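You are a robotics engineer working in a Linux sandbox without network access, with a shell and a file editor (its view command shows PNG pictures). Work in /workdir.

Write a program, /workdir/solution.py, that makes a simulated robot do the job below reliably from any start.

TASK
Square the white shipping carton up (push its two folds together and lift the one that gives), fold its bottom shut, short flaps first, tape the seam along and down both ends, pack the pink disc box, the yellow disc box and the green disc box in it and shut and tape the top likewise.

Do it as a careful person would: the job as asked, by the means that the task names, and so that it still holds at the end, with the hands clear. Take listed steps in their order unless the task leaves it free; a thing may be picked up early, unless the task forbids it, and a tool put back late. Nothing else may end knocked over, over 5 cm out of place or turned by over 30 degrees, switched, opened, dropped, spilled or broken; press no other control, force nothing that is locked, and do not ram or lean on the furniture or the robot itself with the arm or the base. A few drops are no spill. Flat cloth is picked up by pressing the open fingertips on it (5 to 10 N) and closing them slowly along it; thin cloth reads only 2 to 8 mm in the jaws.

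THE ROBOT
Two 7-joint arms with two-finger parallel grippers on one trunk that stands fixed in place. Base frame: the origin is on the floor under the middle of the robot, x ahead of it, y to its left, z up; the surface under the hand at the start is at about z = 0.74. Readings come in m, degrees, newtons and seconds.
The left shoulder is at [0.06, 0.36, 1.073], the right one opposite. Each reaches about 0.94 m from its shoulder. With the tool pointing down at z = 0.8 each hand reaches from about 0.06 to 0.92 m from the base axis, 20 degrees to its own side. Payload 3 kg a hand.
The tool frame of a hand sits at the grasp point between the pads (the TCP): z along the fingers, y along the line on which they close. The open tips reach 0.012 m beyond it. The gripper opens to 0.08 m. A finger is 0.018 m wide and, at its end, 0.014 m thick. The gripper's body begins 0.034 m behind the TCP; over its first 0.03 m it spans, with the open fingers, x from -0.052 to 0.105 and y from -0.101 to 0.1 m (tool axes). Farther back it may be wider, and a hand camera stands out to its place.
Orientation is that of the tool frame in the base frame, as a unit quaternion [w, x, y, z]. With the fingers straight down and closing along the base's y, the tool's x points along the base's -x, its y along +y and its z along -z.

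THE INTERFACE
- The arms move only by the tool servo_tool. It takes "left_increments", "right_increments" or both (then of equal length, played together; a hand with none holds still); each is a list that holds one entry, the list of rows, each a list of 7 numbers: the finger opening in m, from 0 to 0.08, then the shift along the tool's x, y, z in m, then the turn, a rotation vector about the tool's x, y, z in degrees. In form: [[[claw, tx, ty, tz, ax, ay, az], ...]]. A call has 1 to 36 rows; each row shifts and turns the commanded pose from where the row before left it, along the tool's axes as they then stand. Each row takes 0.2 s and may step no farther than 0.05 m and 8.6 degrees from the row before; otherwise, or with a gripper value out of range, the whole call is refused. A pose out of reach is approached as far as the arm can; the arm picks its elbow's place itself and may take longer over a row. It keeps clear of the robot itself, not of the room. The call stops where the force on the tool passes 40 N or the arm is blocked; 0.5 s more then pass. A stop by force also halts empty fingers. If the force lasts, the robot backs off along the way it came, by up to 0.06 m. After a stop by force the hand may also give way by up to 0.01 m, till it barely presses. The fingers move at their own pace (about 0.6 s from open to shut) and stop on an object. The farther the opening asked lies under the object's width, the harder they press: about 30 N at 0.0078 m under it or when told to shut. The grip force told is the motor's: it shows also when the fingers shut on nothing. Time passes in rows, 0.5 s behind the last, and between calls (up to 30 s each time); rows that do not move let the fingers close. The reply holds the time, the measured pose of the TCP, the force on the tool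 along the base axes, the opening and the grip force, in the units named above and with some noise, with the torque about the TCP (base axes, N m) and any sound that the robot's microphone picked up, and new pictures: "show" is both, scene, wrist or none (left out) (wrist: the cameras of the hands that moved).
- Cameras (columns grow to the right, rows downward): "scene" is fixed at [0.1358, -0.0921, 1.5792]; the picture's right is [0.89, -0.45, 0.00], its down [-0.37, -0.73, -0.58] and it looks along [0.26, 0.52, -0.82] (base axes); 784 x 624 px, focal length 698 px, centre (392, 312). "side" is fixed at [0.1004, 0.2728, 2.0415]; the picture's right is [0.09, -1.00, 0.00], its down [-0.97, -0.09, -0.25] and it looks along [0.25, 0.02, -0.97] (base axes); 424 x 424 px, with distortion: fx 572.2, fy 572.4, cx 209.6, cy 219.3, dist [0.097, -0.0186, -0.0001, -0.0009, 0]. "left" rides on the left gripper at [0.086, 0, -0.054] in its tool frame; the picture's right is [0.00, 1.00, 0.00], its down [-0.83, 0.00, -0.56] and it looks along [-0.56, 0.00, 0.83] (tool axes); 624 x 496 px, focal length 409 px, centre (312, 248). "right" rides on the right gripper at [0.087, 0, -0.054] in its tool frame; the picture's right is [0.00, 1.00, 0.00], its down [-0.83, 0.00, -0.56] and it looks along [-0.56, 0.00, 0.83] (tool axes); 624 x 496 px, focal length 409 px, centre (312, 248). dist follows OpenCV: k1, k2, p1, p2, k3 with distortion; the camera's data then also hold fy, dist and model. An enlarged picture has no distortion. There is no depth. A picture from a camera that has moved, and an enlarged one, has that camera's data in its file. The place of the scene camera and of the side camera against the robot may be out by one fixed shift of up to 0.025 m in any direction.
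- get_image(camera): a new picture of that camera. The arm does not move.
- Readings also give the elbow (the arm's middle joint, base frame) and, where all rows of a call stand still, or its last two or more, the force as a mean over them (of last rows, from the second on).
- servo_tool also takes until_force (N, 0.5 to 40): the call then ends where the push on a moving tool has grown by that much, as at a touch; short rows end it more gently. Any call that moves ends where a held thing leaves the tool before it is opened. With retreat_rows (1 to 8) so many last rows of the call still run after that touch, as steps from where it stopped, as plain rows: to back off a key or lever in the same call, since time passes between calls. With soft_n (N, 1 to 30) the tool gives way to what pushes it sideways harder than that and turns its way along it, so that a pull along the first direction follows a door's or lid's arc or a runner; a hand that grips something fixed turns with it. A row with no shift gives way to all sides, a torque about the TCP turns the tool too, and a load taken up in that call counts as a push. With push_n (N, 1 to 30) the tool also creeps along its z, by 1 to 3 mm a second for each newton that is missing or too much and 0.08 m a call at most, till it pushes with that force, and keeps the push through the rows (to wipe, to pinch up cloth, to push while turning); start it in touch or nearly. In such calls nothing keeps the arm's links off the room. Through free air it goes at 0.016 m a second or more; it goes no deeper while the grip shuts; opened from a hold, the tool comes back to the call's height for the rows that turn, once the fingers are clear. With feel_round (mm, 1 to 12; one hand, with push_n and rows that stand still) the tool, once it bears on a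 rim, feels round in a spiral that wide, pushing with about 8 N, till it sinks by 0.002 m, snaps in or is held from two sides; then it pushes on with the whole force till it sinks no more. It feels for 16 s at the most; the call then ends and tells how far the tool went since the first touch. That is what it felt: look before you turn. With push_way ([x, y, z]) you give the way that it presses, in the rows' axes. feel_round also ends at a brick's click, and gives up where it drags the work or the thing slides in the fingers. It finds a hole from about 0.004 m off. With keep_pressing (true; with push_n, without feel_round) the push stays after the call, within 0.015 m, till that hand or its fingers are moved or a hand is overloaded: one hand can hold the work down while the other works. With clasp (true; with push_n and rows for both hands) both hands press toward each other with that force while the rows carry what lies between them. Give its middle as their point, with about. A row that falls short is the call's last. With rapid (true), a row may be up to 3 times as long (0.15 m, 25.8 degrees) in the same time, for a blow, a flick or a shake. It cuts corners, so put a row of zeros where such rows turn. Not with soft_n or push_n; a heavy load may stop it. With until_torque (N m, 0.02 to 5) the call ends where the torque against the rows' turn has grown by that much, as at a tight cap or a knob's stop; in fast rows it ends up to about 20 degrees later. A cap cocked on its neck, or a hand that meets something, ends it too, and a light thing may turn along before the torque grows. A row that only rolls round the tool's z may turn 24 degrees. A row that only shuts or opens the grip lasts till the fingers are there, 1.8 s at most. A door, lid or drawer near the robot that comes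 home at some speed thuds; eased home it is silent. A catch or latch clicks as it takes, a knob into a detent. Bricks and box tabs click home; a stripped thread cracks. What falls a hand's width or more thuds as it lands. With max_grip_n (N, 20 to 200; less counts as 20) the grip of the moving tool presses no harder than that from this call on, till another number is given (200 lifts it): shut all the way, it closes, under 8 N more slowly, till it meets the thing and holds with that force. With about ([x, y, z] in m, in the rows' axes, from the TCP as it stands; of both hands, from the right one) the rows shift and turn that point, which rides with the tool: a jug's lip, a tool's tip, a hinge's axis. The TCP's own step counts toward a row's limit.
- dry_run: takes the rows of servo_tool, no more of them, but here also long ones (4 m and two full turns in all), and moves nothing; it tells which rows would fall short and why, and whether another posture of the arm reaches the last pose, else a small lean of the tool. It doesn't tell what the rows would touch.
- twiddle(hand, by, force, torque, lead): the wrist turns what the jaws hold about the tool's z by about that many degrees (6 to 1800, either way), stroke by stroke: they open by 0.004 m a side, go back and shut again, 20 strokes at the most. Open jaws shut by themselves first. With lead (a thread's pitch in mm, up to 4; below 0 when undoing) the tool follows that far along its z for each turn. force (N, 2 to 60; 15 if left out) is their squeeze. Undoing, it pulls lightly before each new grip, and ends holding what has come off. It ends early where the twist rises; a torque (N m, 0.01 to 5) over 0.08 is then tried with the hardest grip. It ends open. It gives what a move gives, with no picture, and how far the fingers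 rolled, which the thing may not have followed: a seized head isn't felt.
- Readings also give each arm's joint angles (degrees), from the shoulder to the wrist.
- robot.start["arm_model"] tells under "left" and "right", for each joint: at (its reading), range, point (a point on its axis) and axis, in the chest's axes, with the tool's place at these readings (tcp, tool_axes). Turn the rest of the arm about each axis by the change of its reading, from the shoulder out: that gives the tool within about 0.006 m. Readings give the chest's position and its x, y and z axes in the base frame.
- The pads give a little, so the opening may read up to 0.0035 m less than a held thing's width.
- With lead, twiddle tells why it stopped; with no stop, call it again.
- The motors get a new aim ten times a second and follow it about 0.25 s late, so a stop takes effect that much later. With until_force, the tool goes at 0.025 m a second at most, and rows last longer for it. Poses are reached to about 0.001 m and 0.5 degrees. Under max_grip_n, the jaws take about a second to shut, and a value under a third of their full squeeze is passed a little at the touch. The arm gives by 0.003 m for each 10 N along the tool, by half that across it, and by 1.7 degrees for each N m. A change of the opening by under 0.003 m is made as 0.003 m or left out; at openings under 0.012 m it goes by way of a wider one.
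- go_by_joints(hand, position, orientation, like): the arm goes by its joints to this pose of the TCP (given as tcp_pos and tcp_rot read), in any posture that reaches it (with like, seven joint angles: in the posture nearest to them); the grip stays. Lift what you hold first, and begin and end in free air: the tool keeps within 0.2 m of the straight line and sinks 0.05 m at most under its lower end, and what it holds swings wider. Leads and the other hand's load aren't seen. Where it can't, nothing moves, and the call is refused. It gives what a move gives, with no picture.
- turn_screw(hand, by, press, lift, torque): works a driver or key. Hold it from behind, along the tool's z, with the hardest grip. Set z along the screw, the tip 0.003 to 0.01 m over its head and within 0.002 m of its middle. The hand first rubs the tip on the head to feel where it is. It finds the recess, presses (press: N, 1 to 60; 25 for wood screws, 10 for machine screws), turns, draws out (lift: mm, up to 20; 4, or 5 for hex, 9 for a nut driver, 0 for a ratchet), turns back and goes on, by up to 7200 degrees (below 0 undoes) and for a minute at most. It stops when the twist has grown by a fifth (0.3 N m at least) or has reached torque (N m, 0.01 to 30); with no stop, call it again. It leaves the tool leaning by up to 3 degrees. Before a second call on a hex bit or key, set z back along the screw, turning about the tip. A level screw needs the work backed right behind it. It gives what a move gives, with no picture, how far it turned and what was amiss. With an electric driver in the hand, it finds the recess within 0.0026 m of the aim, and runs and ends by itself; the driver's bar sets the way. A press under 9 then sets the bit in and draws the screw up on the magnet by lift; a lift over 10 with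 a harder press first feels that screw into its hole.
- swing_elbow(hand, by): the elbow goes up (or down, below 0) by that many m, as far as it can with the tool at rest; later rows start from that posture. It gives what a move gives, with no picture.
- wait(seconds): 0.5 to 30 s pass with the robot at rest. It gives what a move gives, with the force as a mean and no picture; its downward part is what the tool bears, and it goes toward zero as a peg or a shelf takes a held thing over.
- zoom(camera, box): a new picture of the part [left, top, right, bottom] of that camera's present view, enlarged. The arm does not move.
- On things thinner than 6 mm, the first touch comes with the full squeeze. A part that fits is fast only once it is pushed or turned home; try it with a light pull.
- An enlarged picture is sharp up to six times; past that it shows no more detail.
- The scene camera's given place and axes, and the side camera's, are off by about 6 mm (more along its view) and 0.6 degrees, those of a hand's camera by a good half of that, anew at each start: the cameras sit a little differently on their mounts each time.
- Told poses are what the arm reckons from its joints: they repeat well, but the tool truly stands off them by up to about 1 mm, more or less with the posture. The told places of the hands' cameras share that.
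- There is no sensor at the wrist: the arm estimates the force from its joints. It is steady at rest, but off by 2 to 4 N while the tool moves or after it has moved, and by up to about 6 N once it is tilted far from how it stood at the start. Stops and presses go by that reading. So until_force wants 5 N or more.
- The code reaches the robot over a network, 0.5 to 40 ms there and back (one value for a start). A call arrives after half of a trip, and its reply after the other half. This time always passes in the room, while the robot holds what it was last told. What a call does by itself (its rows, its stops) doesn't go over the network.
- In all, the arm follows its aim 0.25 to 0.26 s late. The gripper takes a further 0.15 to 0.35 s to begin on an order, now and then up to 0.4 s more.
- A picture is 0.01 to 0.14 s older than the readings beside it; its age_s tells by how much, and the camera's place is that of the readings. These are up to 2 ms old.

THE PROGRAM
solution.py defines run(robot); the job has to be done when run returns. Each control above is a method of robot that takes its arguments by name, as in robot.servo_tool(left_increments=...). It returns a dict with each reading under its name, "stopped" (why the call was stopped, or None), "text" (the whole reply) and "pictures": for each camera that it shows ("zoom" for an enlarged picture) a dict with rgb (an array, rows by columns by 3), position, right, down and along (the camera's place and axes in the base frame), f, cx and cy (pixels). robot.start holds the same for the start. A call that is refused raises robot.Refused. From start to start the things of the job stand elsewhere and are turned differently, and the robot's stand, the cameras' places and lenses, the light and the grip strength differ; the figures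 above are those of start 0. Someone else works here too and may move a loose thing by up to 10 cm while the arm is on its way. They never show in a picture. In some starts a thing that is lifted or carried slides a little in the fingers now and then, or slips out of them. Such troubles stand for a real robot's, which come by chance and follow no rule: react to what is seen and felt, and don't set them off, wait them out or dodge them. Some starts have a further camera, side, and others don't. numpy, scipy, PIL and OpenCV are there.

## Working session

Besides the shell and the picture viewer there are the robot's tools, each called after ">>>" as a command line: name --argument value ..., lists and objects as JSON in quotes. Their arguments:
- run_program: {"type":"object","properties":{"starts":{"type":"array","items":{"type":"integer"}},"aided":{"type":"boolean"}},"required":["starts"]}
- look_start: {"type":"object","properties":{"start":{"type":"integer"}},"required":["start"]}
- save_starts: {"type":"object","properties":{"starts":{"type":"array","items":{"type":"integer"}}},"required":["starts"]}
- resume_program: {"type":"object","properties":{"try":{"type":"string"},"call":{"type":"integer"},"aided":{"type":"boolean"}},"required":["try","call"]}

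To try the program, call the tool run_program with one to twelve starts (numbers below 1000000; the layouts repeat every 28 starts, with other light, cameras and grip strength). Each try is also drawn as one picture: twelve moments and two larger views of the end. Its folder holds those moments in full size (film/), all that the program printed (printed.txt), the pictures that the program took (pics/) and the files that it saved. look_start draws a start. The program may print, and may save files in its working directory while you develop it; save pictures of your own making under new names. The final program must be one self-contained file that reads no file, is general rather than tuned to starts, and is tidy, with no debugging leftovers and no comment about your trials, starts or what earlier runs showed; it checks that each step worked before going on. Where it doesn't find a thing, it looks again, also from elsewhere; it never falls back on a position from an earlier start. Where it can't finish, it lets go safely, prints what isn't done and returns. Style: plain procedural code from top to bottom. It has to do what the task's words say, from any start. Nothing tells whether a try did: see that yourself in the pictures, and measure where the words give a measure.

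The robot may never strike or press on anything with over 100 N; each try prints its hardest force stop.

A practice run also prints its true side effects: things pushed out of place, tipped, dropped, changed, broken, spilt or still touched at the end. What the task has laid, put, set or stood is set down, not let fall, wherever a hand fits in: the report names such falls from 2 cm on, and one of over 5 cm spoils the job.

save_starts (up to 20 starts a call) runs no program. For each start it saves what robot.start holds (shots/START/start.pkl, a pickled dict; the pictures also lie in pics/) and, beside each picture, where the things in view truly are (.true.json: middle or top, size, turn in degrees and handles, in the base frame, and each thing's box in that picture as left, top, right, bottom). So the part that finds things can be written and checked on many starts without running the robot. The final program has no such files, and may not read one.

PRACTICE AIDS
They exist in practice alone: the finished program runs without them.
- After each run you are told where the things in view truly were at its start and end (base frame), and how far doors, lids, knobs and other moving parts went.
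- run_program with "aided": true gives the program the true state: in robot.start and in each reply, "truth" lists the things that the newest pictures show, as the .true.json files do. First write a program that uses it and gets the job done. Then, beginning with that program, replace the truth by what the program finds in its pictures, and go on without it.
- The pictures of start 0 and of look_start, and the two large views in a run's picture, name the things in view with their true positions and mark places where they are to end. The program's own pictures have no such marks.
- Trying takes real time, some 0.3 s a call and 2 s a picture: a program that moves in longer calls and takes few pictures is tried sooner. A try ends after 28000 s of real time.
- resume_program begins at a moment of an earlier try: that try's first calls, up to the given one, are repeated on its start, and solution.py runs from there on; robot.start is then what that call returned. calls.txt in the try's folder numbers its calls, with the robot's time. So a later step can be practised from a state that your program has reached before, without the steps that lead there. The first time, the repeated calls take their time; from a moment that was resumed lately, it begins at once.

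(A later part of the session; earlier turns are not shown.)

```bash
cd /workdir; cat src/room.py
```

```text
# ---------------------------------------------------------------- room on the table

def lattice(*ranges):
    return np.stack(np.meshgrid(*ranges, indexing='ij'), -1).reshape(-1, len(ranges))


def outline(half_x, half_y, *heights):
    points = lattice(*(np.linspace(-half, half, 2 + int(half / 0.008)) for half in (half_x, half_y)), heights)
    return points[(np.abs(points[:, 0]) == half_x) | (np.abs(points[:, 1]) == half_y)]


def slab(half_x, half_y, height):
    return lattice(*(np.linspace(-half, half, 2 + int(half / 0.012)) for half in (half_x, half_y)), [height])


HAND_BODY = np.vstack([outline(0.021, 0.102, -0.034, -0.09), lattice([-0.052], [-0.022, 0.022], [-0.045, -0.08]),
                       lattice([0.075, 0.111], [-0.019, 0.019], [-0.05, -0.085]),
                       [0.055 * heading(a) - back * Z for a in range(0, 360, 45) for back in (0.15, 0.22, 0.29)]])
HELD_BOX = lattice((-0.04, 0.04), (-0.038, 0.038), (0, 0.05))
GUN_RIM = [HUB[:2] + 0.0545 * heading(a)[:2] for a in range(0, 360, 20)] + [(0.153, -0.05), (0.14, -0.063), (-0.153, -0.018)]
GUN_BODY = (np.array([(x, y, z) for x, y in GUN_RIM for z in (0, 0.058)]) - GRIP[0]) @ GRIP[1]
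GUN_OUTLINE = outline(0.153, 0.055, 0.03)
# Blocks that hold each thing: middle and half sizes in its own axes, and how far it leans back.
BULK = {name: [((half[2] - 0.004) * Z, half, 0)] for name, half in BOXES.items()}
BULK['tape gun'] = [((0.0375, 0.0095, 0), (0.051, 0.051, 0.058), 0), ((-0.087, -0.018, 0), (0.067, 0.012, 0.046), 0),
                    ((0.115, -0.035, 0), (0.04, 0.028, 0.058), 0)]
BULK['fallen tape gun'] = [(middle * MIRROR, half, lean) for middle, half, lean in BULK['tape gun']]
BULK['leaflet'] = [((0.0445, 0, -0.0227), (0.05, 0.21, 0.297), 27)]
BULK['wall'] = [((0, 1.012, 0), (2, 1, 2), 0)]
BULK['flat carton'] = [((0, 0, 0), (0.12, 0.17, 0.012), 0)]
BULK['standing sleeve'] = [((0, 0, 0), (LENGTH, WIDTH, 0.215), 0)]
BULK['standing carton'] = [((0, 0, 0), (LENGTH, WIDTH, 0.17), 0)]
SPREAD_FLAPS = (0, 0, 0.125), (LENGTH, WIDTH + 0.062, 0.018), 0


def hand_points(*poses, holding=np.zeros((0, 3))):
    points = []
    for place, axes, opening in poses:
        fingers = [(x, y * (opening / 2 + thick), z) for x in (-0.009, 0.009) for y in (-1, 1)
                   for thick, z in ((0, 0.012), (0.014, 0.012), (0.02, -0.012), (0.025, -0.034))]
        points.append(place + np.vstack([fingers, HAND_BODY, holding]) @ axes.T)
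    return np.vstack(points)


def gap_to(points, name, pose):
    """How near the points (the last axis but one) come to a thing at this pose; below 0 if they reach into it."""
    gaps = []
    for middle, half, lean in BULK[name] + [SPREAD_FLAPS] * int(min(pose[6:], default=0) < -20):
        beyond = np.abs((points - placed(np.array(middle), pose)) @ (rot(Z, pose[2]) @ rot(Y, lean))) - half
        gaps.append((np.linalg.norm(np.maximum(beyond, 0), axis=-1) + np.minimum(beyond.max(-1), 0)).min(-1))
    return np.min(gaps, 0)


def room(points, names):
    return np.min([np.ones(points.shape[:-2])] + [gap_to(points, name, S['at'][name]) for name in names], 0)


def spread_over(points, poses):
    """Points that belong to the pose (0, 0, 0), at each of these poses."""
    turns = Rotation.from_rotvec(poses[:, 2:3] * Z, degrees=True).as_matrix()
    return points @ turns.transpose(0, 2, 1) + (poses * (1, 1, 0))[:, None]


def room_at(points, poses, names):
    return np.concatenate([room(spread_over(points, poses[k:k + 100]), names) for k in range(0, len(poses), 100)])


def crowding(points, poses, movable=()):
    """Grows where the points, put at the poses, come near the things on the table. A movable box costs no more than moving it."""
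    points = points[np.unique(np.round(points / 0.008), axis=0, return_index=True)[1]]
    cost = 0
    S['gaps'] = []  # dev
    for name, height in [(colour, 0.11) for colour in COLOURS] + [('tape gun', 0.11), ('leaflet', 0.3)]:
        gap = room_at(points[points[:, 2] < TABLE + height], poses, [name])
        S['gaps'].append(gap)  # dev
        cost = cost + np.minimum(5 * shortfall(gap, 0.025) + 0.5 * shortfall(gap, 0.06), 1.6 if name in movable else np.inf)
    return cost


def overhang(points, poses):
    return 8 * shortfall(((spread_over(points, poses) - S['corner']) @ S['inward']).min(1), 0.025)


def least_strain(options):
    least = 20
    for option in options:
        least = min(least, strain(*option)) if least > 0.3 else least
    return least


def cheapest(poses, costs, paths):
    """The pose at which its cost and the strain of the moves there add up to the least. Each move is a choice of (hand, path).
    A pose that strains the arms tells against those near it."""
    feared, totals = np.zeros(len(poses)), {}
    while len(totals) < (40 if min(totals.values(), default=20) < 12 else 200):
        k = np.argmin(costs + feared)
        if k in totals:
            break
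        load = 0
        for options in paths(poses[k]):
            load += least_strain(options) if load < 20 else 0
        totals[k] = costs[k] + load
        feared = np.maximum(feared, min(load, 4) * (1 - np.linalg.norm((poses - poses[k]) / (0.06, 0.06, 20), axis=1)))
        feared[k] = max(feared[k], load)
    best = min(totals, key=totals.get)
    S['dbg'] = '%.1f+%.1f n=%d gaps %s' % (costs[best], totals[best] - costs[best], len(totals), I([g[best] * 1e3 for g in S['gaps']]))  # dev
    S['dbg'] += ' ' + ','.join('%.1f' % least_strain(p) for p in paths(poses[best]))  # dev
    if totals[best] - costs[best] >= 20:
        raise Snag('there is no place on the table where the hands can do this')
    return poses[best]


def table_poses(step, turns):
    ahead, left, turn = lattice(np.arange(0.06, 0.36, step), np.arange(-0.6, -0.28, step), turns).T
    places = S['corner'] + np.outer(ahead, S['inward']) + np.outer(left, np.cross(Z, S['inward']))
    return np.column_stack([places[:, :2], turn])


def work_sweep(pose):
    """Points of all that comes near the table while the carton that stands at a pose is worked on."""
    points = [hand_points(*taping_path(pose, packed), holding=GUN_BODY) for packed in (False, True)]
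    paths = [*tipping_paths(pose, lying_place(pose), -0.025), short_flap_path(pose, True, 1, 100)[::4],
             *long_flap_paths(pose, True)]
    return np.vstack(points + [hand_points(*sum(paths, [])), placed(slab(0.15, WIDTH + 0.01, 0.04), pose)])


def flat_sweep(flat):
    paths = fold_paths(flat, OPENING + EASING, (12, 9, 0.02, 0.03))
    return np.vstack([hand_points(*sum(paths, [])), placed(slab(0.12, 0.17, 0.01), flat)])


def standing_moves(lying, place, shut):
    """The ways to stand a carton up that lies a little less handily than at this pose."""
    lying = np.r_[lying[:3] + (-0.01, 0.01, -4), lying[3:]]
    return [(hand, path[:-1:3] + path[-1:]) for hand, path in standing_paths(lying, place, shut)]


def choose_work_place(movable):
    """Where the carton is to stand: on the table, with room for the hands and the gun, and within easy reach."""
    poses = table_poses(0.018, np.arange(-30, 31, 6))
    costs = 60 * ((poses[:, :2] - 0.52 * heading(13 - if_far(13))[:2]) ** 2).sum(1) + ((poses[:, 2] - 2 + if_far(20)) / 25) ** 2
    costs += crowding(work_sweep(np.zeros(3)), poses, movable) + overhang(outline(0.08, 0.06, 0), poses)
    costs += np.minimum(overhang(outline(LENGTH, WIDTH, 0), poses), 3 - if_far(2))

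    def paths(pose):
        near, far = pose + (-0.012, 0, -3), pose + (0.005, 0, 5)
        (keeping, second, _), holding = long_flap_paths(near, True), holding_path(far, False)
        tipping = tipping_outline(near, lying_place(pose))
        folding = short_flap_path(far, False, 1, 105)
        moves = [('right', taping_path(near, True)), ('right', taping_path(far, True)), ('right', tipping[1]),
                 ('left', tipping[0]), ('left', holding_path(near, True)), ('left', holding),
                 ('left', spreading_paths(far)[0][:1]), (S['lead'], keeping + second[::9]), (S['lead'], folding[::12])]
        return [[option] for option in moves] + [standing_moves(opened(lying_place(pose)), pose, True)]
    return cheapest(poses, costs, paths)


def opened(pose, skew=0, short=0, long=0):
    return np.r_[pose[:3], skew, short, short, long, long]


def lying_pose(flat):
    """Where the carton that is squared up from this flat pose comes to lie."""
    return opened(np.r_[placed(0.048 * Y, flat)[:2], flat[2]], 16)


def folding_outline(hand, flat):
    return fold_paths(flat, OPENING + EASING, (30, 30, 1, 1))[HANDS.index(hand)]


def choose_flat_place(flat, place, movable):
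    """Where the flat carton is to lie, so that the hands get at its folds and can take it on to the work place."""
    poses = np.vstack([flat, table_poses(0.015, np.arange(-35, 26, 5))])
    costs = crowding(flat_sweep(np.zeros(3)), poses, movable) + overhang(outline(0.05, 0.15, 0), poses)
    costs += 40 * ((poses[:, :2] - place[:2]) ** 2).sum(1) + (wrap(poses[:, 2] - place[2]) / 28) ** 2
    costs += (wrap(poses[:, 2] - flat[2]) / 90) ** 2
    costs[0] -= 1

    def paths(pose):
        folding = [[(hand, folding_outline(hand, pose + (0.008, -0.008 * SIDE[hand], -2 * SIDE[hand])))] for hand in HANDS]
        return [standing_moves(lying_pose(pose), place, False)] + folding
    return cheapest(poses, costs, paths)


def drag_route(start, goal):
    """The flat carton's poses on its way, by the place where it has the most room to turn."""
    turn, vias = wrap(goal[2] - start[2]), (start[:2] + goal[:2]) / 2 + lattice(*[np.arange(-0.15, 0.16, 0.025)] * 2)
    routes = np.array([[start, (*via, start[2] + first * turn), (*via, start[2] + second * turn), (*goal[:2], start[2] + turn)]
                       for via in vias for first, second in ((0.5, 0.5), (0, 0.5), (0.5, 1), (0, 1))])
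    poses = np.hstack([routes[:, :-1] + share * np.diff(routes, axis=1) for share in (0.25, 0.5, 0.75, 1)]).reshape(-1, 3)
    costs = crowding(placed(outline(0.12, 0.17, 0.01), np.zeros(3)), poses) + overhang(outline(0.04, 0.04, 0), poses)
    costs = costs.reshape(len(routes), -1)
    lengths = np.linalg.norm(np.diff(routes[..., :2], axis=1), axis=2).sum(1)
    return list(routes[np.argmin(costs.max(1) + costs.mean(1) + 8 * lengths)])


def dragging_sweep(start, goal):
    poses = np.array(smooth(drag_route(start, goal), (0.02, 0.02, 8))[1:])
    return np.vstack(spread_over(placed(outline(0.11, 0.16, 0.01), np.zeros(3)), poses))


def other_things(name):
    return [other for other in S['at'] if other in BULK and other != name]


def beyond_reach(poses):
    """How much farther off they are than the lead hand reaches when it points straight down."""
    return np.maximum(np.linalg.norm(to_shoulder(S['lead'], poses), axis=-1) - 0.775, 0)


def way_down(grasp):
    """Points of the hand on its way down to a box."""
    return hand_points(grasp, backed(grasp, PEEK / 2), *(raised(backed(grasp, PEEK), by) for by in (0, 0.025, 0.05, 0.08)))


def way_up(grasp):
    return hand_points(raised(grasp, 0.1), raised(grasp, 0.17), holding=HELD_BOX)


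def wanted_grasps(name, box):
    """The grasps by which a standing box is packed or a lying one is stood up."""
    grasp, ways = (box_grasp, (0, 180)) if name in COLOURS else (edge_grasp, (0, 90, 180, 270))
    return [grasp(box + way * Z) for way in ways]


def easy_grasps(name, box):
    return [grasp for grasp in wanted_grasps(name, box)
            if room(np.vstack([way_down(grasp), way_up(grasp)]), other_things(name)) > 0.012
            and len(postures(S['lead'], grasp)) and strain(S['lead'], [backed(grasp, PEEK), grasp]) < 12]


def sliding_holds(name, others):
    """The holds by which a box can be slid and that the hand has room for among other things, the squarest first.
    Each comes after the pose that the box takes in it, as jaws that shut askew turn it."""
    box, leans = S['at'][name], np.arange(-45, 46, 15)
    if name in COLOURS:
        holds = [((abs(askew) + abs(lean)) / 15 + (off != 0.012) / 2, box + askew * Z, box_grasp(box + way * Z, askew, off, lean))
                 for way, askew, off, lean in lattice((0, 180), (0, -15, 15, -30, 30, -44, 44), (-0.012, 0, 0.012), leans)]
        holds += [(2.5 + abs(lean) / 15, box, box_grasp(box, across, 0, lean))
                  for across, lean in lattice((90, 270), np.arange(-60, 61, 15))]
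    else:
        holds = [(abs(lean) / 15 + 50 * abs(off), box, top_press(box, askew, lean, off))
                 for askew, lean, off in lattice(np.arange(0, 360, 15), (0, 25, -25, 40, -38), (0, -0.02, 0.02))]
    holds = [(cost + 3 * shortfall(gap, 0.02), at, hold) for cost, at, hold in holds
             for gap in [room(way_down(hold), others)] if gap > 0.008]
    return ((at, hold) for _, at, hold in sorted(holds, key=lambda entry: entry[0])
            if strain(S['lead'], [backed(hold, PEEK), hold]) < 12)


def hand_room(hold, poses, others):
    """The room for the lead hand at a hold that is put at each of these poses; none where the arm is cramped or stretched."""
    wrists = np.linalg.norm(to_shoulder(S['lead'], spread_over(backed(hold, 0.25)[0][None], poses)[:, 0]), axis=1)
    points = np.vstack([hand_points(hold, backed(hold, PEEK)), way_up(hold)])
    return np.min([room_at(points, poses, others), (wrists - 0.26) / 2, (0.55 - 0.28 * hold[1][2, 2] - wrists) / 2], 0)


def grasp_room(name, poses, others):
    """The room for the best of the wanted grasps, if a box were at each of these poses."""
    return np.max([hand_room(grasp, poses, others) for grasp in wanted_grasps(name, 0 * Z)], 0)


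def free_places(name, box, hold, kept_clear):
    """Where a box that is held so can be slid to, out of the way of the points. Those at which it is easy to grasp come first."""
    half, others = BOXES[name], other_things(name)
    poses = box + lattice(*[np.arange(-0.16, 0.17, 0.02)] * 2, np.arange(-75, 76, 15))
    body = placed(outline(half[0], half[1] + 0.005, 0.01, half[2], 2 * half[2]), np.zeros(3))
    clear = cKDTree(kept_clear).query(spread_over(body, poses), distance_upper_bound=0.04)[0].min(1)
    new = (clear > 0.012) & ~np.isclose(poses, S['at'][name]).all(1)
    poses, clear = poses[new], clear[new]
    if not len(poses):
        return
    hand = (hand_points(hold) - placed(0 * Z, box)) @ rot(Z, box[2]) + TABLE * Z
    costs = 6 * np.linalg.norm(poses[:, :2] - box[:2], axis=1) + np.abs(poses[:, 2] - box[2]) / 90 + overhang(body, poses)
    costs += 4 * shortfall(clear, 0.04) + 2 * shortfall(room_at(body, poses, others), 0.035)
    costs += 3 * (beyond_reach(poses) > 0) + 30 * beyond_reach(poses) + 4 * shortfall(grasp_room(name, poses, others), 0.03)
    order, awkward = [k for k in np.argsort(costs)[:300] if costs[k] < 14 and gap_to(kept_clear, name, poses[k]) > 0.018], []
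    for k in order:
        gaps = room_at(np.vstack([body, hand]), box + np.linspace(0, 1, 8)[:, None] * (poses[k] - box), others)
        if gaps.min() > min(gaps[0], 0.008) - 0.003:
            if costs[k] < costs[order[0]] + 1.5 and len(awkward) < 30 and easy_grasps(name, poses[k]):
                yield poses[k]
            elif not same_place(poses[k], box, 0.03, 20):
                awkward.append(poses[k])
    yield from awkward


def sliding_paths(name, kept_clear):
    """Some ways to slide a box out of the way of the points, each after the pose at which it ends."""
    holds = itertools.islice(sliding_holds(name, other_things(name)), 8)
    ways = ((goal, [backed(hold, PEEK), hold, carried_along(hold, box, goal)]) for box, hold in holds
            for goal in itertools.islice(free_places(name, box, hold, kept_clear), 0, 7, 6))
    ways = list(itertools.islice((way for way in ways if strain(S['lead'], way[1]) < 12), 10))
    return [way for way in ways if easy_grasps(name, way[0])] or ways


def laying_path(start, home):
    """The way back for a hand that has the gun near the end of its handle, with the gun's nose just over the table."""
    slid = 0.088 * GRIP[1][0]
    leg, = between(start, [moved(home, -home[1] @ slid)], 1, 180)
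    poses = [along(leg, share) for share in np.linspace(0.1, 1, 10)]
    return [(np.r_[place[:2], TABLE + 0.001 - ((GUN_BODY + slid) @ axes[2]).min()], axes, 0.0) for place, axes in poses]


def is_cramped(path):
    """The right wrist would come too near its own shoulder."""
    return min(np.linalg.norm(to_shoulder('right', backed(pose, 0.25)[0])) for pose in path) < 0.34


def returning_paths(name, gun):
    """The ways for the right hand to take the gun from this pose back to its place or, if it has to be turned over, near it."""
    place, grasp, others = S['gun place'], gun_grasp(gun), other_things(name)
    paths = [[grasp, above('right', grasp), carried_along(above('right', grasp), gun, place)], [grasp, above('right', grasp)]]
    if 'fallen' in name:
        places = [np.r_[placed(by * X, place)[:2], place[2]] for by in (0, 0.04, 0.08)]
        paths = [turning_path(gun, at, side) for at in places for side in (1, -1)
                 if room(placed(GUN_OUTLINE, at), others) > -0.02]
    return [path for path in paths if room(hand_points(gun_peek(name, gun, path[0]), *path), others) > 0.008
            and not is_cramped(path) and strain('right', path) < 10]


def handier_place(name):
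    """A pose near its own place that the gun can be dragged to, and from which it can be taken."""
    gun, place = S['at'][name], S['gun place']
    poses = np.r_[place[:2], gun[2]] + lattice(*[np.arange(-0.12, 0.13, 0.03)] * 2, np.arange(-90, 91, 30))
    body = placed(GUN_OUTLINE, np.zeros(3))
    costs = 12 * np.linalg.norm(poses[:, :2] - place[:2], axis=1) + np.abs(poses[:, 2] - gun[2]) / 45
    costs += sum(3 * shortfall(room_at(body, gun + share * (poses - gun), other_things(name)), 0.03) for share in (0.3, 0.6, 1))
    costs += overhang(outline(0.09, 0.05, 0), poses)
    for pose in poses[np.argsort(costs)[:120]]:
        if all(returning_paths(name, pose + off * X) for off in (-0.015, 0.015)):
            return pose
    raise Snag('the tape gun lies where it cannot be taken')


def dragging_paths(name, goal):
    """The ways for the right hand to drag the gun to a goal, those with the most room and the least lean first."""
    gun, found = S['at'][name], []
    for askew, lean, off in lattice(np.arange(0, 360, 15), (0, 25, -25, 40), (0, -0.028, 0.028)):
        press = gun_press(name, gun, askew, lean, off)
        path = [press, carried_along(press, gun, goal)]
        gap = room(hand_points(*path, *(raised(pose, by) for pose in path for by in (0.05, 0.1))), other_things(name))
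        if gap > 0.008 and (askew % 45 == 0 or gap < 0.03):
            found.append((abs(lean) / 25 + 40 * abs(off) + 3 * shortfall(gap, 0.03), path))
    return [path for _, path in sorted(found, key=lambda entry: entry[0])][:24]


def toppling_paths(name):
    """The ways to take the gun that stands on an edge to its place, turned as it should be or less, and tilt it over there."""
    gun, place, paths = S['at'][name], S['gun place'], []
    for share, lean in lattice((0, 0.35, 0.7, 1), (0, 20)):
        grasp, there = roll_grasp(name, gun, 90, lean), place + share * wrap(gun[2] - place[2]) * Z
        down = [raised(roll_grasp(name, there, tilt, lean), 0.002) for tilt in (90, 72, 53)]
        paths.append([grasp[:2] + (0.08,), above('right', grasp), above('right', down[0])] + down)
    return [path for path in paths if room(hand_points(*path), other_things(name)) > 0.005 and not is_cramped(path)]


def upright_places(name):
    """Some poses at which the hand has room to stand a lying box up, and then to take it from above."""
    box, others, hold = S['at'][name], other_things(name), upright_hold(0 * Z)[:2] + (0.08,)
    poses = box + lattice(*[np.arange(-0.28, 0.29, 0.04)] * 2, np.arange(0, 360, 20))
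    costs = 3 * np.linalg.norm(poses[:, :2] - box[:2], axis=1) + overhang(outline(0.06, 0.06, 0), poses)
    costs += 6 * shortfall(hand_room(hold, poses, others), 0.03) + 4 * shortfall(grasp_room(COLOURS[0], poses, others), 0.04)
    ways = ((pose, upright_hold(pose)[:2] + (0.08,)) for pose in poses[np.argsort(costs)[:150:3]])
    free = (pose for pose, hold in ways if room(np.vstack([hand_points(hold, holding=HELD_BOX), way_up(hold)]), others) > 0.012
            and strain(S['lead'], [hold, backed(hold, PEEK)]) < 12)
    return list(itertools.islice(free, 6))
```

```bash
cd /workdir; cat src/core.py
```

```text
import itertools
import re

import cv2
import numpy as np
from scipy.spatial import cKDTree
from scipy.spatial.transform import Rotation

X, Y, Z = np.eye(3)
HANDS = ('left', 'right')
SIDE = {'left': 1, 'right': -1}
TABLE, TALLEST = 0.74, 1.01
TIP = np.array([0, 0, 0.012])
EYE = np.array([0.0865, 0, -0.054])
S = {}


class Snag(Exception):
    """A step did not work out."""


# ---------------------------------------------------------------- geometry

def sin(degrees):
    return np.sin(np.radians(degrees))


def cos(degrees):
    return np.cos(np.radians(degrees))


def unit(v):
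    return np.array(v, float) / np.linalg.norm(v)


def rot(axis, degrees):
    return Rotation.from_rotvec(unit(axis) * np.radians(degrees)).as_matrix()


def heading(degrees):
    return np.array([cos(degrees), sin(degrees), 0])


def azimuth(v):
    return np.degrees(np.arctan2(v[1], v[0]))


def wrap(degrees, period=360):
    return (degrees + period / 2) % period - period / 2


def turn_between(R0, R1):
    return Rotation.from_matrix(R0.T @ R1).as_rotvec(degrees=True)


def frame(z, x):
    """Axes with this z, and x as near to the given one as can be."""
    z = unit(z)
    x = unit(x - z * (x @ z))
    return np.column_stack([x, np.cross(z, x), z])


def leaning(way, degrees):
    """The direction that leans from straight down toward a level way."""
    return way * sin(degrees) - Z * cos(degrees)


def tip_at(point, R, opening, tip=TIP):
    """The hand pose that puts a point of the fingers (tool axes) at a place."""
    return point - R @ np.array(tip), R, opening


def moved(pose, by):
    return (pose[0] + by,) + tuple(pose[1:])


def raised(pose, by):
    return moved(pose, by * Z)


def backed(pose, by):
    return moved(pose, -by * pose[1][:, 2])


def between(start, path, step, turn):
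    """The poses at even steps from start through each pose of the path, as a list per leg."""
    legs = []
    for end in path:
        by = turn_between(start[1], end[1])
        count = int(np.ceil(max(np.linalg.norm(end[0] - start[0]) / step, np.linalg.norm(by) / turn, 1e-6) - 1e-9))
        legs.append((start, end, by, max(count, 1)))
        start = end
    return legs


def along(leg, share):
    start, end, by, _ = leg
    return start[0] + (end[0] - start[0]) * share, start[1] @ Rotation.from_rotvec(by * share, degrees=True).as_matrix()


# ---------------------------------------------------------------- moving the hands

def measured(hand):
    w, x, y, z = S['reply'][hand + '_tcp_rot']
    return np.array(S['reply'][hand + '_tcp_pos']), Rotation.from_quat([x, y, z, w]).as_matrix()


def force(hand):
    return np.array(S['reply'][hand + '_ft_force'])


def jaws(hand):
    return S['reply'][hand + '_gripper_width']


def joints(hand):
    return np.array(S['reply'][hand + '_joint angles'], float)


def take_reply(reply):
    S['reply'] = reply
    for line in re.findall(r'heard: (.*)', reply['text']):
        S['heard'] += re.findall(r'[a-z]+', line)
    return reply


def sync(hand):
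    S[hand] = measured(hand) + (S[hand][2],)


def keep_off_wall():
    """Raises the left elbow if the servo has let it swing out toward the room's wall."""
    for _ in range(3):
        balls = arm_balls('left', joints('left')[None])[0]
        shoulder, elbow, wrist = balls[1:3].mean(0), balls[5:7].mean(0), balls[WRIST - 1]
        outward = unit(np.cross(Z, wrist - shoulder))
        if wall_gaps(balls)[LINKS:WRIST].min() > 0.022 or (elbow - shoulder) @ outward < 0.02:
            return
        print('SNAG elbow', I(joints('left')))  # dev
        take_reply(S['robot'].swing_elbow(hand='left', by=0.012))


def servo(left=None, right=None, step=0.04, turn=8, hold=0, **options):
    """Leads the hands through their poses (place, axes, opening), leg by leg together. Tells why it stopped."""
    paths = {h: p if isinstance(p, list) else [p] for h, p in zip(HANDS, (left, right)) if p is not None}
    count = max(len(p) for p in paths.values())
    legs = {h: between(S[h], p + p[-1:] * (count - len(p)), step, turn) for h, p in paths.items()}
    poses = {h: [S[h]] for h in paths}
    for k in range(count):
        rows = max(legs[h][k][3] for h in paths)
        for h in paths:
            poses[h] += [along(legs[h][k], (i + 1) / rows) + (legs[h][k][1][2],) for i in range(rows)]
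    for h in paths:
        poses[h] += poses[h][-1:] * hold
    for first in range(0, len(poses[h]) - 1, 36):
        rows = {}
        for h in paths:
            part = poses[h][first:first + 37]
            rows[h + '_increments'] = [[[float(v) for v in (b[2], *(a[1].T @ (b[0] - a[0])), *turn_between(a[1], b[1]))]
                                        for a, b in zip(part, part[1:])]]
            S[h] = part[-1]
        reply = take_reply(S['robot'].servo_tool(**rows, **options))
        trace(paths, rows)  # dev
        if reply['stopped'] or 'commanded pose' in reply['text']:
            for h in paths:
                sync(h)
        if 'left' in paths:
            keep_off_wall()
        if reply['stopped']:
            return reply['stopped']
    return None


def work(left=None, right=None, **options):
    """A move that may touch things, and must get to its end."""
    stopped = servo(left, right, **options)
    if stopped:
        raise Snag('a move was stopped: ' + stopped)


def move(left=None, right=None, **options):
    """A move through free air; what it misses its end by is made good."""
    work(left, right, **options)
    for hand, path in zip(HANDS, (left, right)):
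        for attempt in range(3):
            aim, (place, axes) = S[hand], measured(hand)
            if path is None or np.linalg.norm(aim[0] - place) < 0.002 and np.linalg.norm(turn_between(aim[1], axes)) < 0.8:
                break
            if attempt == 2:
                if np.linalg.norm(aim[0] - place) > 0.01:
                    sync(hand)
                    raise Snag('the %s hand does not reach its place' % hand)
            else:
                sync(hand)
                work(**{hand: aim}, step=0.02, turn=4, hold=1)


def led(lead, other):
    """The paths of the lead hand, which is the one nearer to the work, and of the other hand, in the order left, right."""
    return (lead, other)[::SIDE[S['lead']]]


def shifted(hand, by):
    return moved(S[hand], by)


def set_jaws(hand, opening, squeeze=200):
    work(**{hand: S[hand][:2] + (opening,)}, hold=3, max_grip_n=squeeze)
    return jaws(hand)


def pause(seconds):
    take_reply(S['robot'].wait(seconds=seconds))


# ---------------------------------------------------------------- choosing the arms' postures

# Balls that cover an arm: its shoulder, then its links, its wrist and its hand from these numbers on.
BALL_RADII = np.array([75, 75, 75, 75, 75, 65, 65, 65, 65, 50, 50, 50, 60, 55, 55, 55, 38, 38, 38, 28, 20]) / 1000
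LINKS, WRIST, HAND = 3, 13, 16
TOOL_BALLS = np.array([[0, 0, -.245], [0, 0, -.2], [0, 0, -.15], [0, -.068, -.07], [0, 0, -.07], [0, .068, -.07],
                       [.093, 0, -.068], [0, 0, -.005]])


def arm_chain(hand, Q):
    """Tool places, tool axes, joint points and joint axes for a batch of joint readings."""
    model = S['arms'][hand]
    R, t, points, axes = np.tile(np.eye(3), (len(Q), 1, 1)), np.tile(S['chest'], (len(Q), 1)), [], []
    for i in range(7):
        axis, point = unit(model['axis'][i]), np.array(model['point'][i])
        points.append(R @ point + t)
        axes.append(R @ axis)
        Ri = Rotation.from_rotvec((Q[:, i:i + 1] - model['at'][i]) * axis, degrees=True).as_matrix()
        t, R = t + np.einsum('nij,nj->ni', R, point - Ri @ point), R @ Ri
    return R @ np.array(model['tcp']) + t, R @ np.array(model['tool_axes']).T, np.stack(points, 1), np.stack(axes, 1)


def arm_balls(hand, Q):
    p, R, points, axes = arm_chain(hand, Q)
    shoulder, upper, elbow, wrist = (points[:, i] for i in (1, 2, 3, 4))
    balls = [shoulder - 0.12 * Z, shoulder + 0.06 * axes[:, 1], shoulder - 0.06 * axes[:, 1]]
    balls += [(shoulder + upper) / 2, upper, elbow + 0.05 * axes[:, 3], elbow - 0.05 * axes[:, 3]]
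    forearm = SIDE[hand] * axes[:, 4]
    balls += [wrist + back * forearm for back in (0.3, 0.2)]
    balls += [wrist + back * forearm - 0.085 * axes[:, 5] for back in (0.13, 0.06, 0)] + [wrist]
    return np.concatenate([np.stack(balls, 1), p[:, None] + TOOL_BALLS @ R.transpose(0, 2, 1)], 1)


def arm_solve(hand, Q, place, axes, rounds):
    """Moves each posture to the pose by the least joint motion, as the servo does."""
    for left in range(rounds, -1, -1):
        p, R, points, joint_axes = arm_chain(hand, Q)
        miss = np.hstack([place - p, 0.3 * Rotation.from_matrix(axes @ R.transpose(0, 2, 1)).as_rotvec()])
        if not left:
            return Q, np.linalg.norm(miss, axis=1)
        J = np.concatenate([np.cross(joint_axes, p[:, None] - points), 0.3 * joint_axes], 2)
        dq = (J @ np.linalg.solve(J.transpose(0, 2, 1) @ J + 1e-4 * np.eye(6), miss[..., None]))[..., 0]
        Q = Q + np.degrees(dq / np.maximum(1, np.abs(dq).max(1, keepdims=True) / 0.4))


def shortfall(gap, wanted):
    return np.clip(1 - gap / wanted, 0, None) ** 2


def wall_gaps(balls):
    normal, distance = S['wall']
    return distance - balls @ normal - BALL_RADII


def posture_cost(hand, Q, other, paired=False):
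    """Grows near the joints' ends, the room's wall, the things on the table and the other arm's balls.
    Hands that work as a pair may come near each other."""
    low, high = np.array(S['arms'][hand]['range']).T
    low[3] = 30
    margin = np.minimum(Q - low, high - Q)
    cost = shortfall(margin, 25).sum(1) + 11 * (margin.min(1) < 2) + 9 * (margin.min(1) < 0) + 0.5 * (Q[:, 2] / 90) ** 2
    balls = arm_balls(hand, Q)
    to_wall = wall_gaps(balls)
    cost += 6 * shortfall(to_wall[:, LINKS:WRIST].min(1) - 0.004, 0.046) + shortfall(to_wall[:, WRIST:].min(1), 0.03)
    cluttered = (hand == 'left') | (to_wall > S['lane']) & ((balls - S['corner']) @ S['inward'] > -BALL_RADII)
    cost += 3 * shortfall((balls[..., 2] - BALL_RADII - TABLE - 0.09 * cluttered)[:, LINKS:HAND].min(1), 0.04)
    cost += 6 * shortfall(room(balls[:, LINKS:WRIST], S['at'].keys() & {'leaflet', 'standing carton'}) - 0.055, 0.03)
    cost += 0.3 * shortfall(balls[:, 5:7, 2].mean(1) - 1.0, 0.3)
    gaps = np.linalg.norm(balls[:, :, None] - other, axis=3) - BALL_RADII[:, None] - BALL_RADII
    gaps[..., HAND:, HAND:] += 1 if paired else -0.015
    gaps[..., WRIST - 1, :LINKS] -= 0.075
    gap = gaps.min((1, 2))
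    touches = np.sum([gap < 0.004, to_wall[:, LINKS:WRIST].min(1) < 0.01, to_wall[:, WRIST:].min(1) < 0.002], 0)
    return cost + 4 * shortfall(gap, 0.06) + 20 * touches


def follow(hand, Q, path, other):
    """The worst cost of each posture as the servo leads it along the path, and the postures at the path's poses.
    The other arm's balls are given for each pose if the hands work as a pair, or once if it stands still."""
    paired, other = len(other) > 1, np.broadcast_to(other, (len(path),) + other.shape[1:])
    worst, track = posture_cost(hand, Q, other[0], paired), [Q]
    for k, leg in enumerate(between(path[0], path[1:], 0.04, 10)):
        for i in range(leg[3]):
            share, before = (i + 1) / leg[3], Q
            Q, miss = arm_solve(hand, Q, *along(leg, share), 3)
            jump = np.clip(np.abs(Q - before).max(1) / 22 - 1, 0, None)
            cost = posture_cost(hand, Q, other[k] * (1 - share) + other[k + 1] * share, paired)
            worst = np.maximum(worst, cost + 1000 * miss * (miss > 0.001) + 3 * jump)
        track.append(Q)
    return worst, np.stack(track, 1)


def postures(hand, pose):
    """A spread of the postures that reach a pose."""
    low, high = np.array(S['arms'][hand]['range']).T
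    spread = (-60, -30, 0, 30, 60)
    Q = np.array([joints(hand)] + [[a, 25, b, 120, c, 55, 0] for a in spread for b in spread for c in (-110, -40, 40, 110)])
    twist = Rotation.from_matrix(arm_chain(hand, Q)[1].transpose(0, 2, 1) @ pose[1]).as_quat()
    Q[:, 6] -= SIDE[hand] * np.degrees(2 * np.arctan2(twist[:, 2], twist[:, 3]))
    Q, miss = arm_solve(hand, Q, pose[0], pose[1], 20)
    Q = wrap(Q - (low + high) / 2) + (low + high) / 2
    Q = Q[(miss < 0.001) & (Q > low).all(1) & (Q < high).all(1)]
    return Q[np.unique(np.round(Q / 8), axis=0, return_index=True)[1]]


def to_shoulder(hand, places):
    return (S['chest'] + S['arms'][hand]['point'][0] - places) * (1, 1, 0)


def other_arm(hand):
    other = HANDS[hand == 'left']
    return arm_balls(other, joints(other)[None])


def other_shoulder(hand):
    return other_arm(hand) + 9 * (np.arange(len(BALL_RADII)) >= LINKS)[:, None]


def plan(hand, path, standing, working=None):
    """The ways to get to the path's first pose, the best first: (rank, postures along the path, whether by the joints).
    The other arm's balls are given as it stands meanwhile, and as it then works along the path, if it does.
    A posture ranks worse if the path would go badly from one just beside it."""
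    now, Q = joints(hand)[None], postures(hand, path[0])
    at_rest = posture_cost(hand, now, standing[0])[0]
    way, track = follow(hand, now, [S[hand], path[0]], standing)
    start, ways = measured(hand)[0], np.zeros(len(Q))
    for share in np.linspace(0.1, 0.9, 7) if len(Q) else ():
        midway = now + (Q - now) * share
        place = arm_chain(hand, midway)[0]
        stray = np.linalg.norm(place - start - (path[0][0] - start) * share, axis=1)
        sunk = min(start[2], path[0][0][2]) - place[:, 2]
        ways = np.maximum(ways, posture_cost(hand, midway, standing[0]) + 2 * (stray > 0.18) + 2 * (sunk > 0.045))
    effort = np.append(0.25 + 0.07 * (np.abs(Q - now)[:, :6].sum(1) / 90) ** 2, 0)
    other = standing if working is None else working
    cost, tracks = follow(hand, np.vstack([Q, track[:, -1]]), path, other)
    rank = cost + effort + 0.7 * np.clip(np.append(ways, way) - np.maximum(cost, at_rest), 0, None)
    best = np.argsort(rank)[:12]
    nudged = arm_solve(hand, np.vstack([tracks[best, 0] + (0, 0, by, 0, 0, 0, 0) for by in (-9, 9)]), *path[0][:2], 4)[0]
    rank[best] += 0.1 * np.clip(follow(hand, nudged, path, other)[0].reshape(2, -1).max(0) - cost[best], 0, 30)
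    return [(rank[k], tracks[k], k < len(Q)) for k in best[np.argsort(rank[best])] if rank[k] < 15]


def clear_height(axes):
    """How high the tool must be, turned this way, for the whole hand to pass over all that stands on the table."""
    return TALLEST + 0.07 - ((TOOL_BALLS @ axes.T)[:, 2] - BALL_RADII[-len(TOOL_BALLS):]).min()


def above(hand, pose):
    """The pose at that height; drawn toward the shoulder if the arm does not stretch so far up there."""
    pose = raised(pose, max(0, clear_height(pose[1]) - pose[0][2]))
    back = to_shoulder(hand, pose[0])
    for by in np.arange(0, 0.09, 0.02) if np.linalg.norm(back) > 0.68 else ():
        if len(postures(hand, moved(pose, (by - 0.012) * unit(back)))):
            return moved(pose, by * unit(back))
    return pose


def rise(*hands):
    low = {h: above(h, S[h]) for h in hands if clear_height(S[h][1]) > S[h][0][2] + 0.005}
    if low:
        work(**low)


def travel(hand, pose, ways):
    """Takes the first of these ways that the robot will go, if any. Gives the postures planned from there on."""
    x, y, z, w = Rotation.from_matrix(pose[1]).as_quat()
    for _, track, by_joints in ways[:6]:
        if by_joints:
            try:
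                reply = take_reply(S['robot'].go_by_joints(hand=hand, position=pose[0].tolist(), like=track[0].tolist(),
                                                           orientation=[float(v) for v in (w, x, y, z)]))
            except S['robot'].Refused:
                print('     ?? refused', hand, str(sys.exc_info()[1])[:160])  # dev
                continue
            sync(hand)
            if reply['stopped']:
                raise Snag('a move was stopped: ' + reply['stopped'])
        move(**{hand: pose})
        trace_plan(hand, _, by_joints, track)  # dev
        return track
    return None


def apart(right, left, distance=0.32):
    """The right hand's pose, taken so far to its side that both hands can turn freely."""
    ahead, aside, _ = (left[0] - right[0]) @ rot(Z, S['work'][2])
    by = np.sqrt(distance ** 2 - ahead ** 2) - aside if abs(ahead) < distance else 0
    return moved(right, -max(by, 0) * heading(S['work'][2] + 90))


def reach_both(*choices, dislike=0):
    """Takes both hands over the first poses of two paths that are gone in step, in postures that suit the whole paths.
    Of several such pairs, each disliked by so much more than the one before, it takes the easiest, and tells which."""
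    rise(*HANDS)
    found = []
    for ahead, distance in ((0, 0.32), (0.1, 0.32), (0, 0.22)):
        for k, (left, right) in enumerate(choices):
            left, right = [above('left', left[0])] * 2 + left, [above('right', right[0])] + right
            right.insert(0, apart(moved(right[0], ahead * heading(S['work'][2])), left[0], distance))
            alone = [arm_balls('right', track) for _, track, _ in plan('right', right, other_shoulder('right'))[:1]]
            for rank, track, _ in [way for beside in alone + [None] * len(alone)
                                   for way in plan('left', left, other_shoulder('left'), beside)[:2]]:
                ways = plan('right', right, other_arm('right'), arm_balls('left', track))
                found += [(rank + ways[0][0] + (distance < 0.3) + dislike * k, k, left, right, ways)] if ways else []
        if found and min(entry[0] for entry in found) < 4.5:
            break
    for _, best, left, right, ways in sorted(found, key=lambda entry: entry[0])[:1]:
        track = travel('right', right[0], ways)
        ways = [] if track is None else plan('left', left, other_arm('left'), arm_balls('right', track))
        if travel('left', left[0], ways) is not None:
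            move(right=right[1])
            return best
    raise Snag('the arms have no postures for the next move')


def looking(target, way, slope, distance):
    """The hand pose whose camera sees the target along a level way, so many degrees downward."""
    axes = frame(leaning(way, 56 - slope), -way)
    return target - distance * leaning(way, 90 - slope) - axes @ EYE, axes, 0.08


def reach(hand, *paths, way_made=False):
    """Takes the hand over the first pose of a path, in a posture that suits the whole path; if need be by a detour, or after
    the other hand has made way. Of several paths it takes the first that is easy, or else the easiest, and tells which."""
    rise(hand)
    found = []
    for detour in (0 * Z, -0.12 * S['wall'][0], 0.1 * S['inward']):
        for k, path in enumerate(paths):
            top = above(hand, path[0])
            over = [moved(top, detour), top]
            ways = plan(hand, over + path, other_arm(hand))
            found += [(ways[0][0] + 0.2 * k + 0.3 * detour.any(), k, over, ways)] if ways else []
            if ways and found[-1][0] < 1.5:
                break
        if found and min(entry[0] - 0.2 * entry[1] for entry in found) < 2.5:
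            break
    for _, best, over, ways in sorted(found, key=lambda entry: entry[0]):
        if travel(hand, over[0], ways) is not None:
            if (over[0][0] != over[1][0]).any():
                move(**{hand: over[1]})
            return best
    if way_made:
        raise Snag('the %s arm has no posture for the next move' % hand)
    print('   shift: way made for', hand)  # dev
    make_way(hand, paths[0])
    return reach(hand, *paths, way_made=True)


def hand_balls(poses):
    return np.vstack([place + TOOL_BALLS @ axes.T for place, axes, _ in poses])


def park(*hands, clear_of=()):
    """Each hand goes to its own side, from where it looks at the work; farther back if the other hand is to take some poses."""
    rise(*hands)
    if 'right' in hands and np.linalg.norm(apart(S['right'], S['left'])[0] - S['right'][0]) > 0:
        work(right=apart(S['right'], S['left']))
    x, y, yaw = S['work']
    outlooks = (55, 52, 0.48), (40, 49, 0.5), (70, 55, 0.48), (85, 62, 0.48), (25, 42, 0.52), (15, 35, 0.6)
    for hand in sorted(hands, reverse=True):
        views = [looking(np.array([x, y, TABLE + 0.14]), heading(yaw - aside * SIDE[hand]), slope - 50 * more, distance + more)
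                 for more in ((0.14, 0.07, 0) if clear_of else (0,)) for aside, slope, distance in outlooks]
        if clear_of:
            views.sort(key=lambda view: -min(cKDTree(hand_balls(clear_of)).query(hand_balls([view]))[0].min(), 0.19))
        reach(hand, *([view] for view in views), way_made=bool(clear_of))


def make_way(hand, path):
    park(HANDS[hand == 'left'], clear_of=[above(hand, path[0])] + path)


def strain(hand, path):
    """The least that a path asks of an arm, if the other arm is out of the way."""
    path = [above(hand, path[0])] + path
    Q = postures(hand, path[0])
    return follow(hand, Q, path, other_shoulder(hand))[0].min() if len(Q) else np.inf


def reach_either(options):
    """Of several (hand, path), takes a hand over the start of one that is easy for it. Gives that one."""
    loads = [strain(hand, path) + 0.1 * k for k, (hand, path) in enumerate(options)]
    hand = options[np.argmin(loads)][0]
    paths = [options[k][1] for k in np.argsort(loads) if options[k][0] == hand]
    make_way(hand, paths[0])
    return hand, paths[reach(hand, *paths, way_made=True)]


def begin(robot):
    S.update(robot=robot, arms=robot.start['arm_model'], chest=np.array(robot.start['chest position']),
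             heard=[], wall=(Y, 9.0), lane=0, casts={}, mounts=np.zeros((2, 6)), at={}, held={})
    take_reply(robot.start)
    for hand in HANDS:
        S[hand] = measured(hand) + (min(jaws(hand), 0.08),)
```

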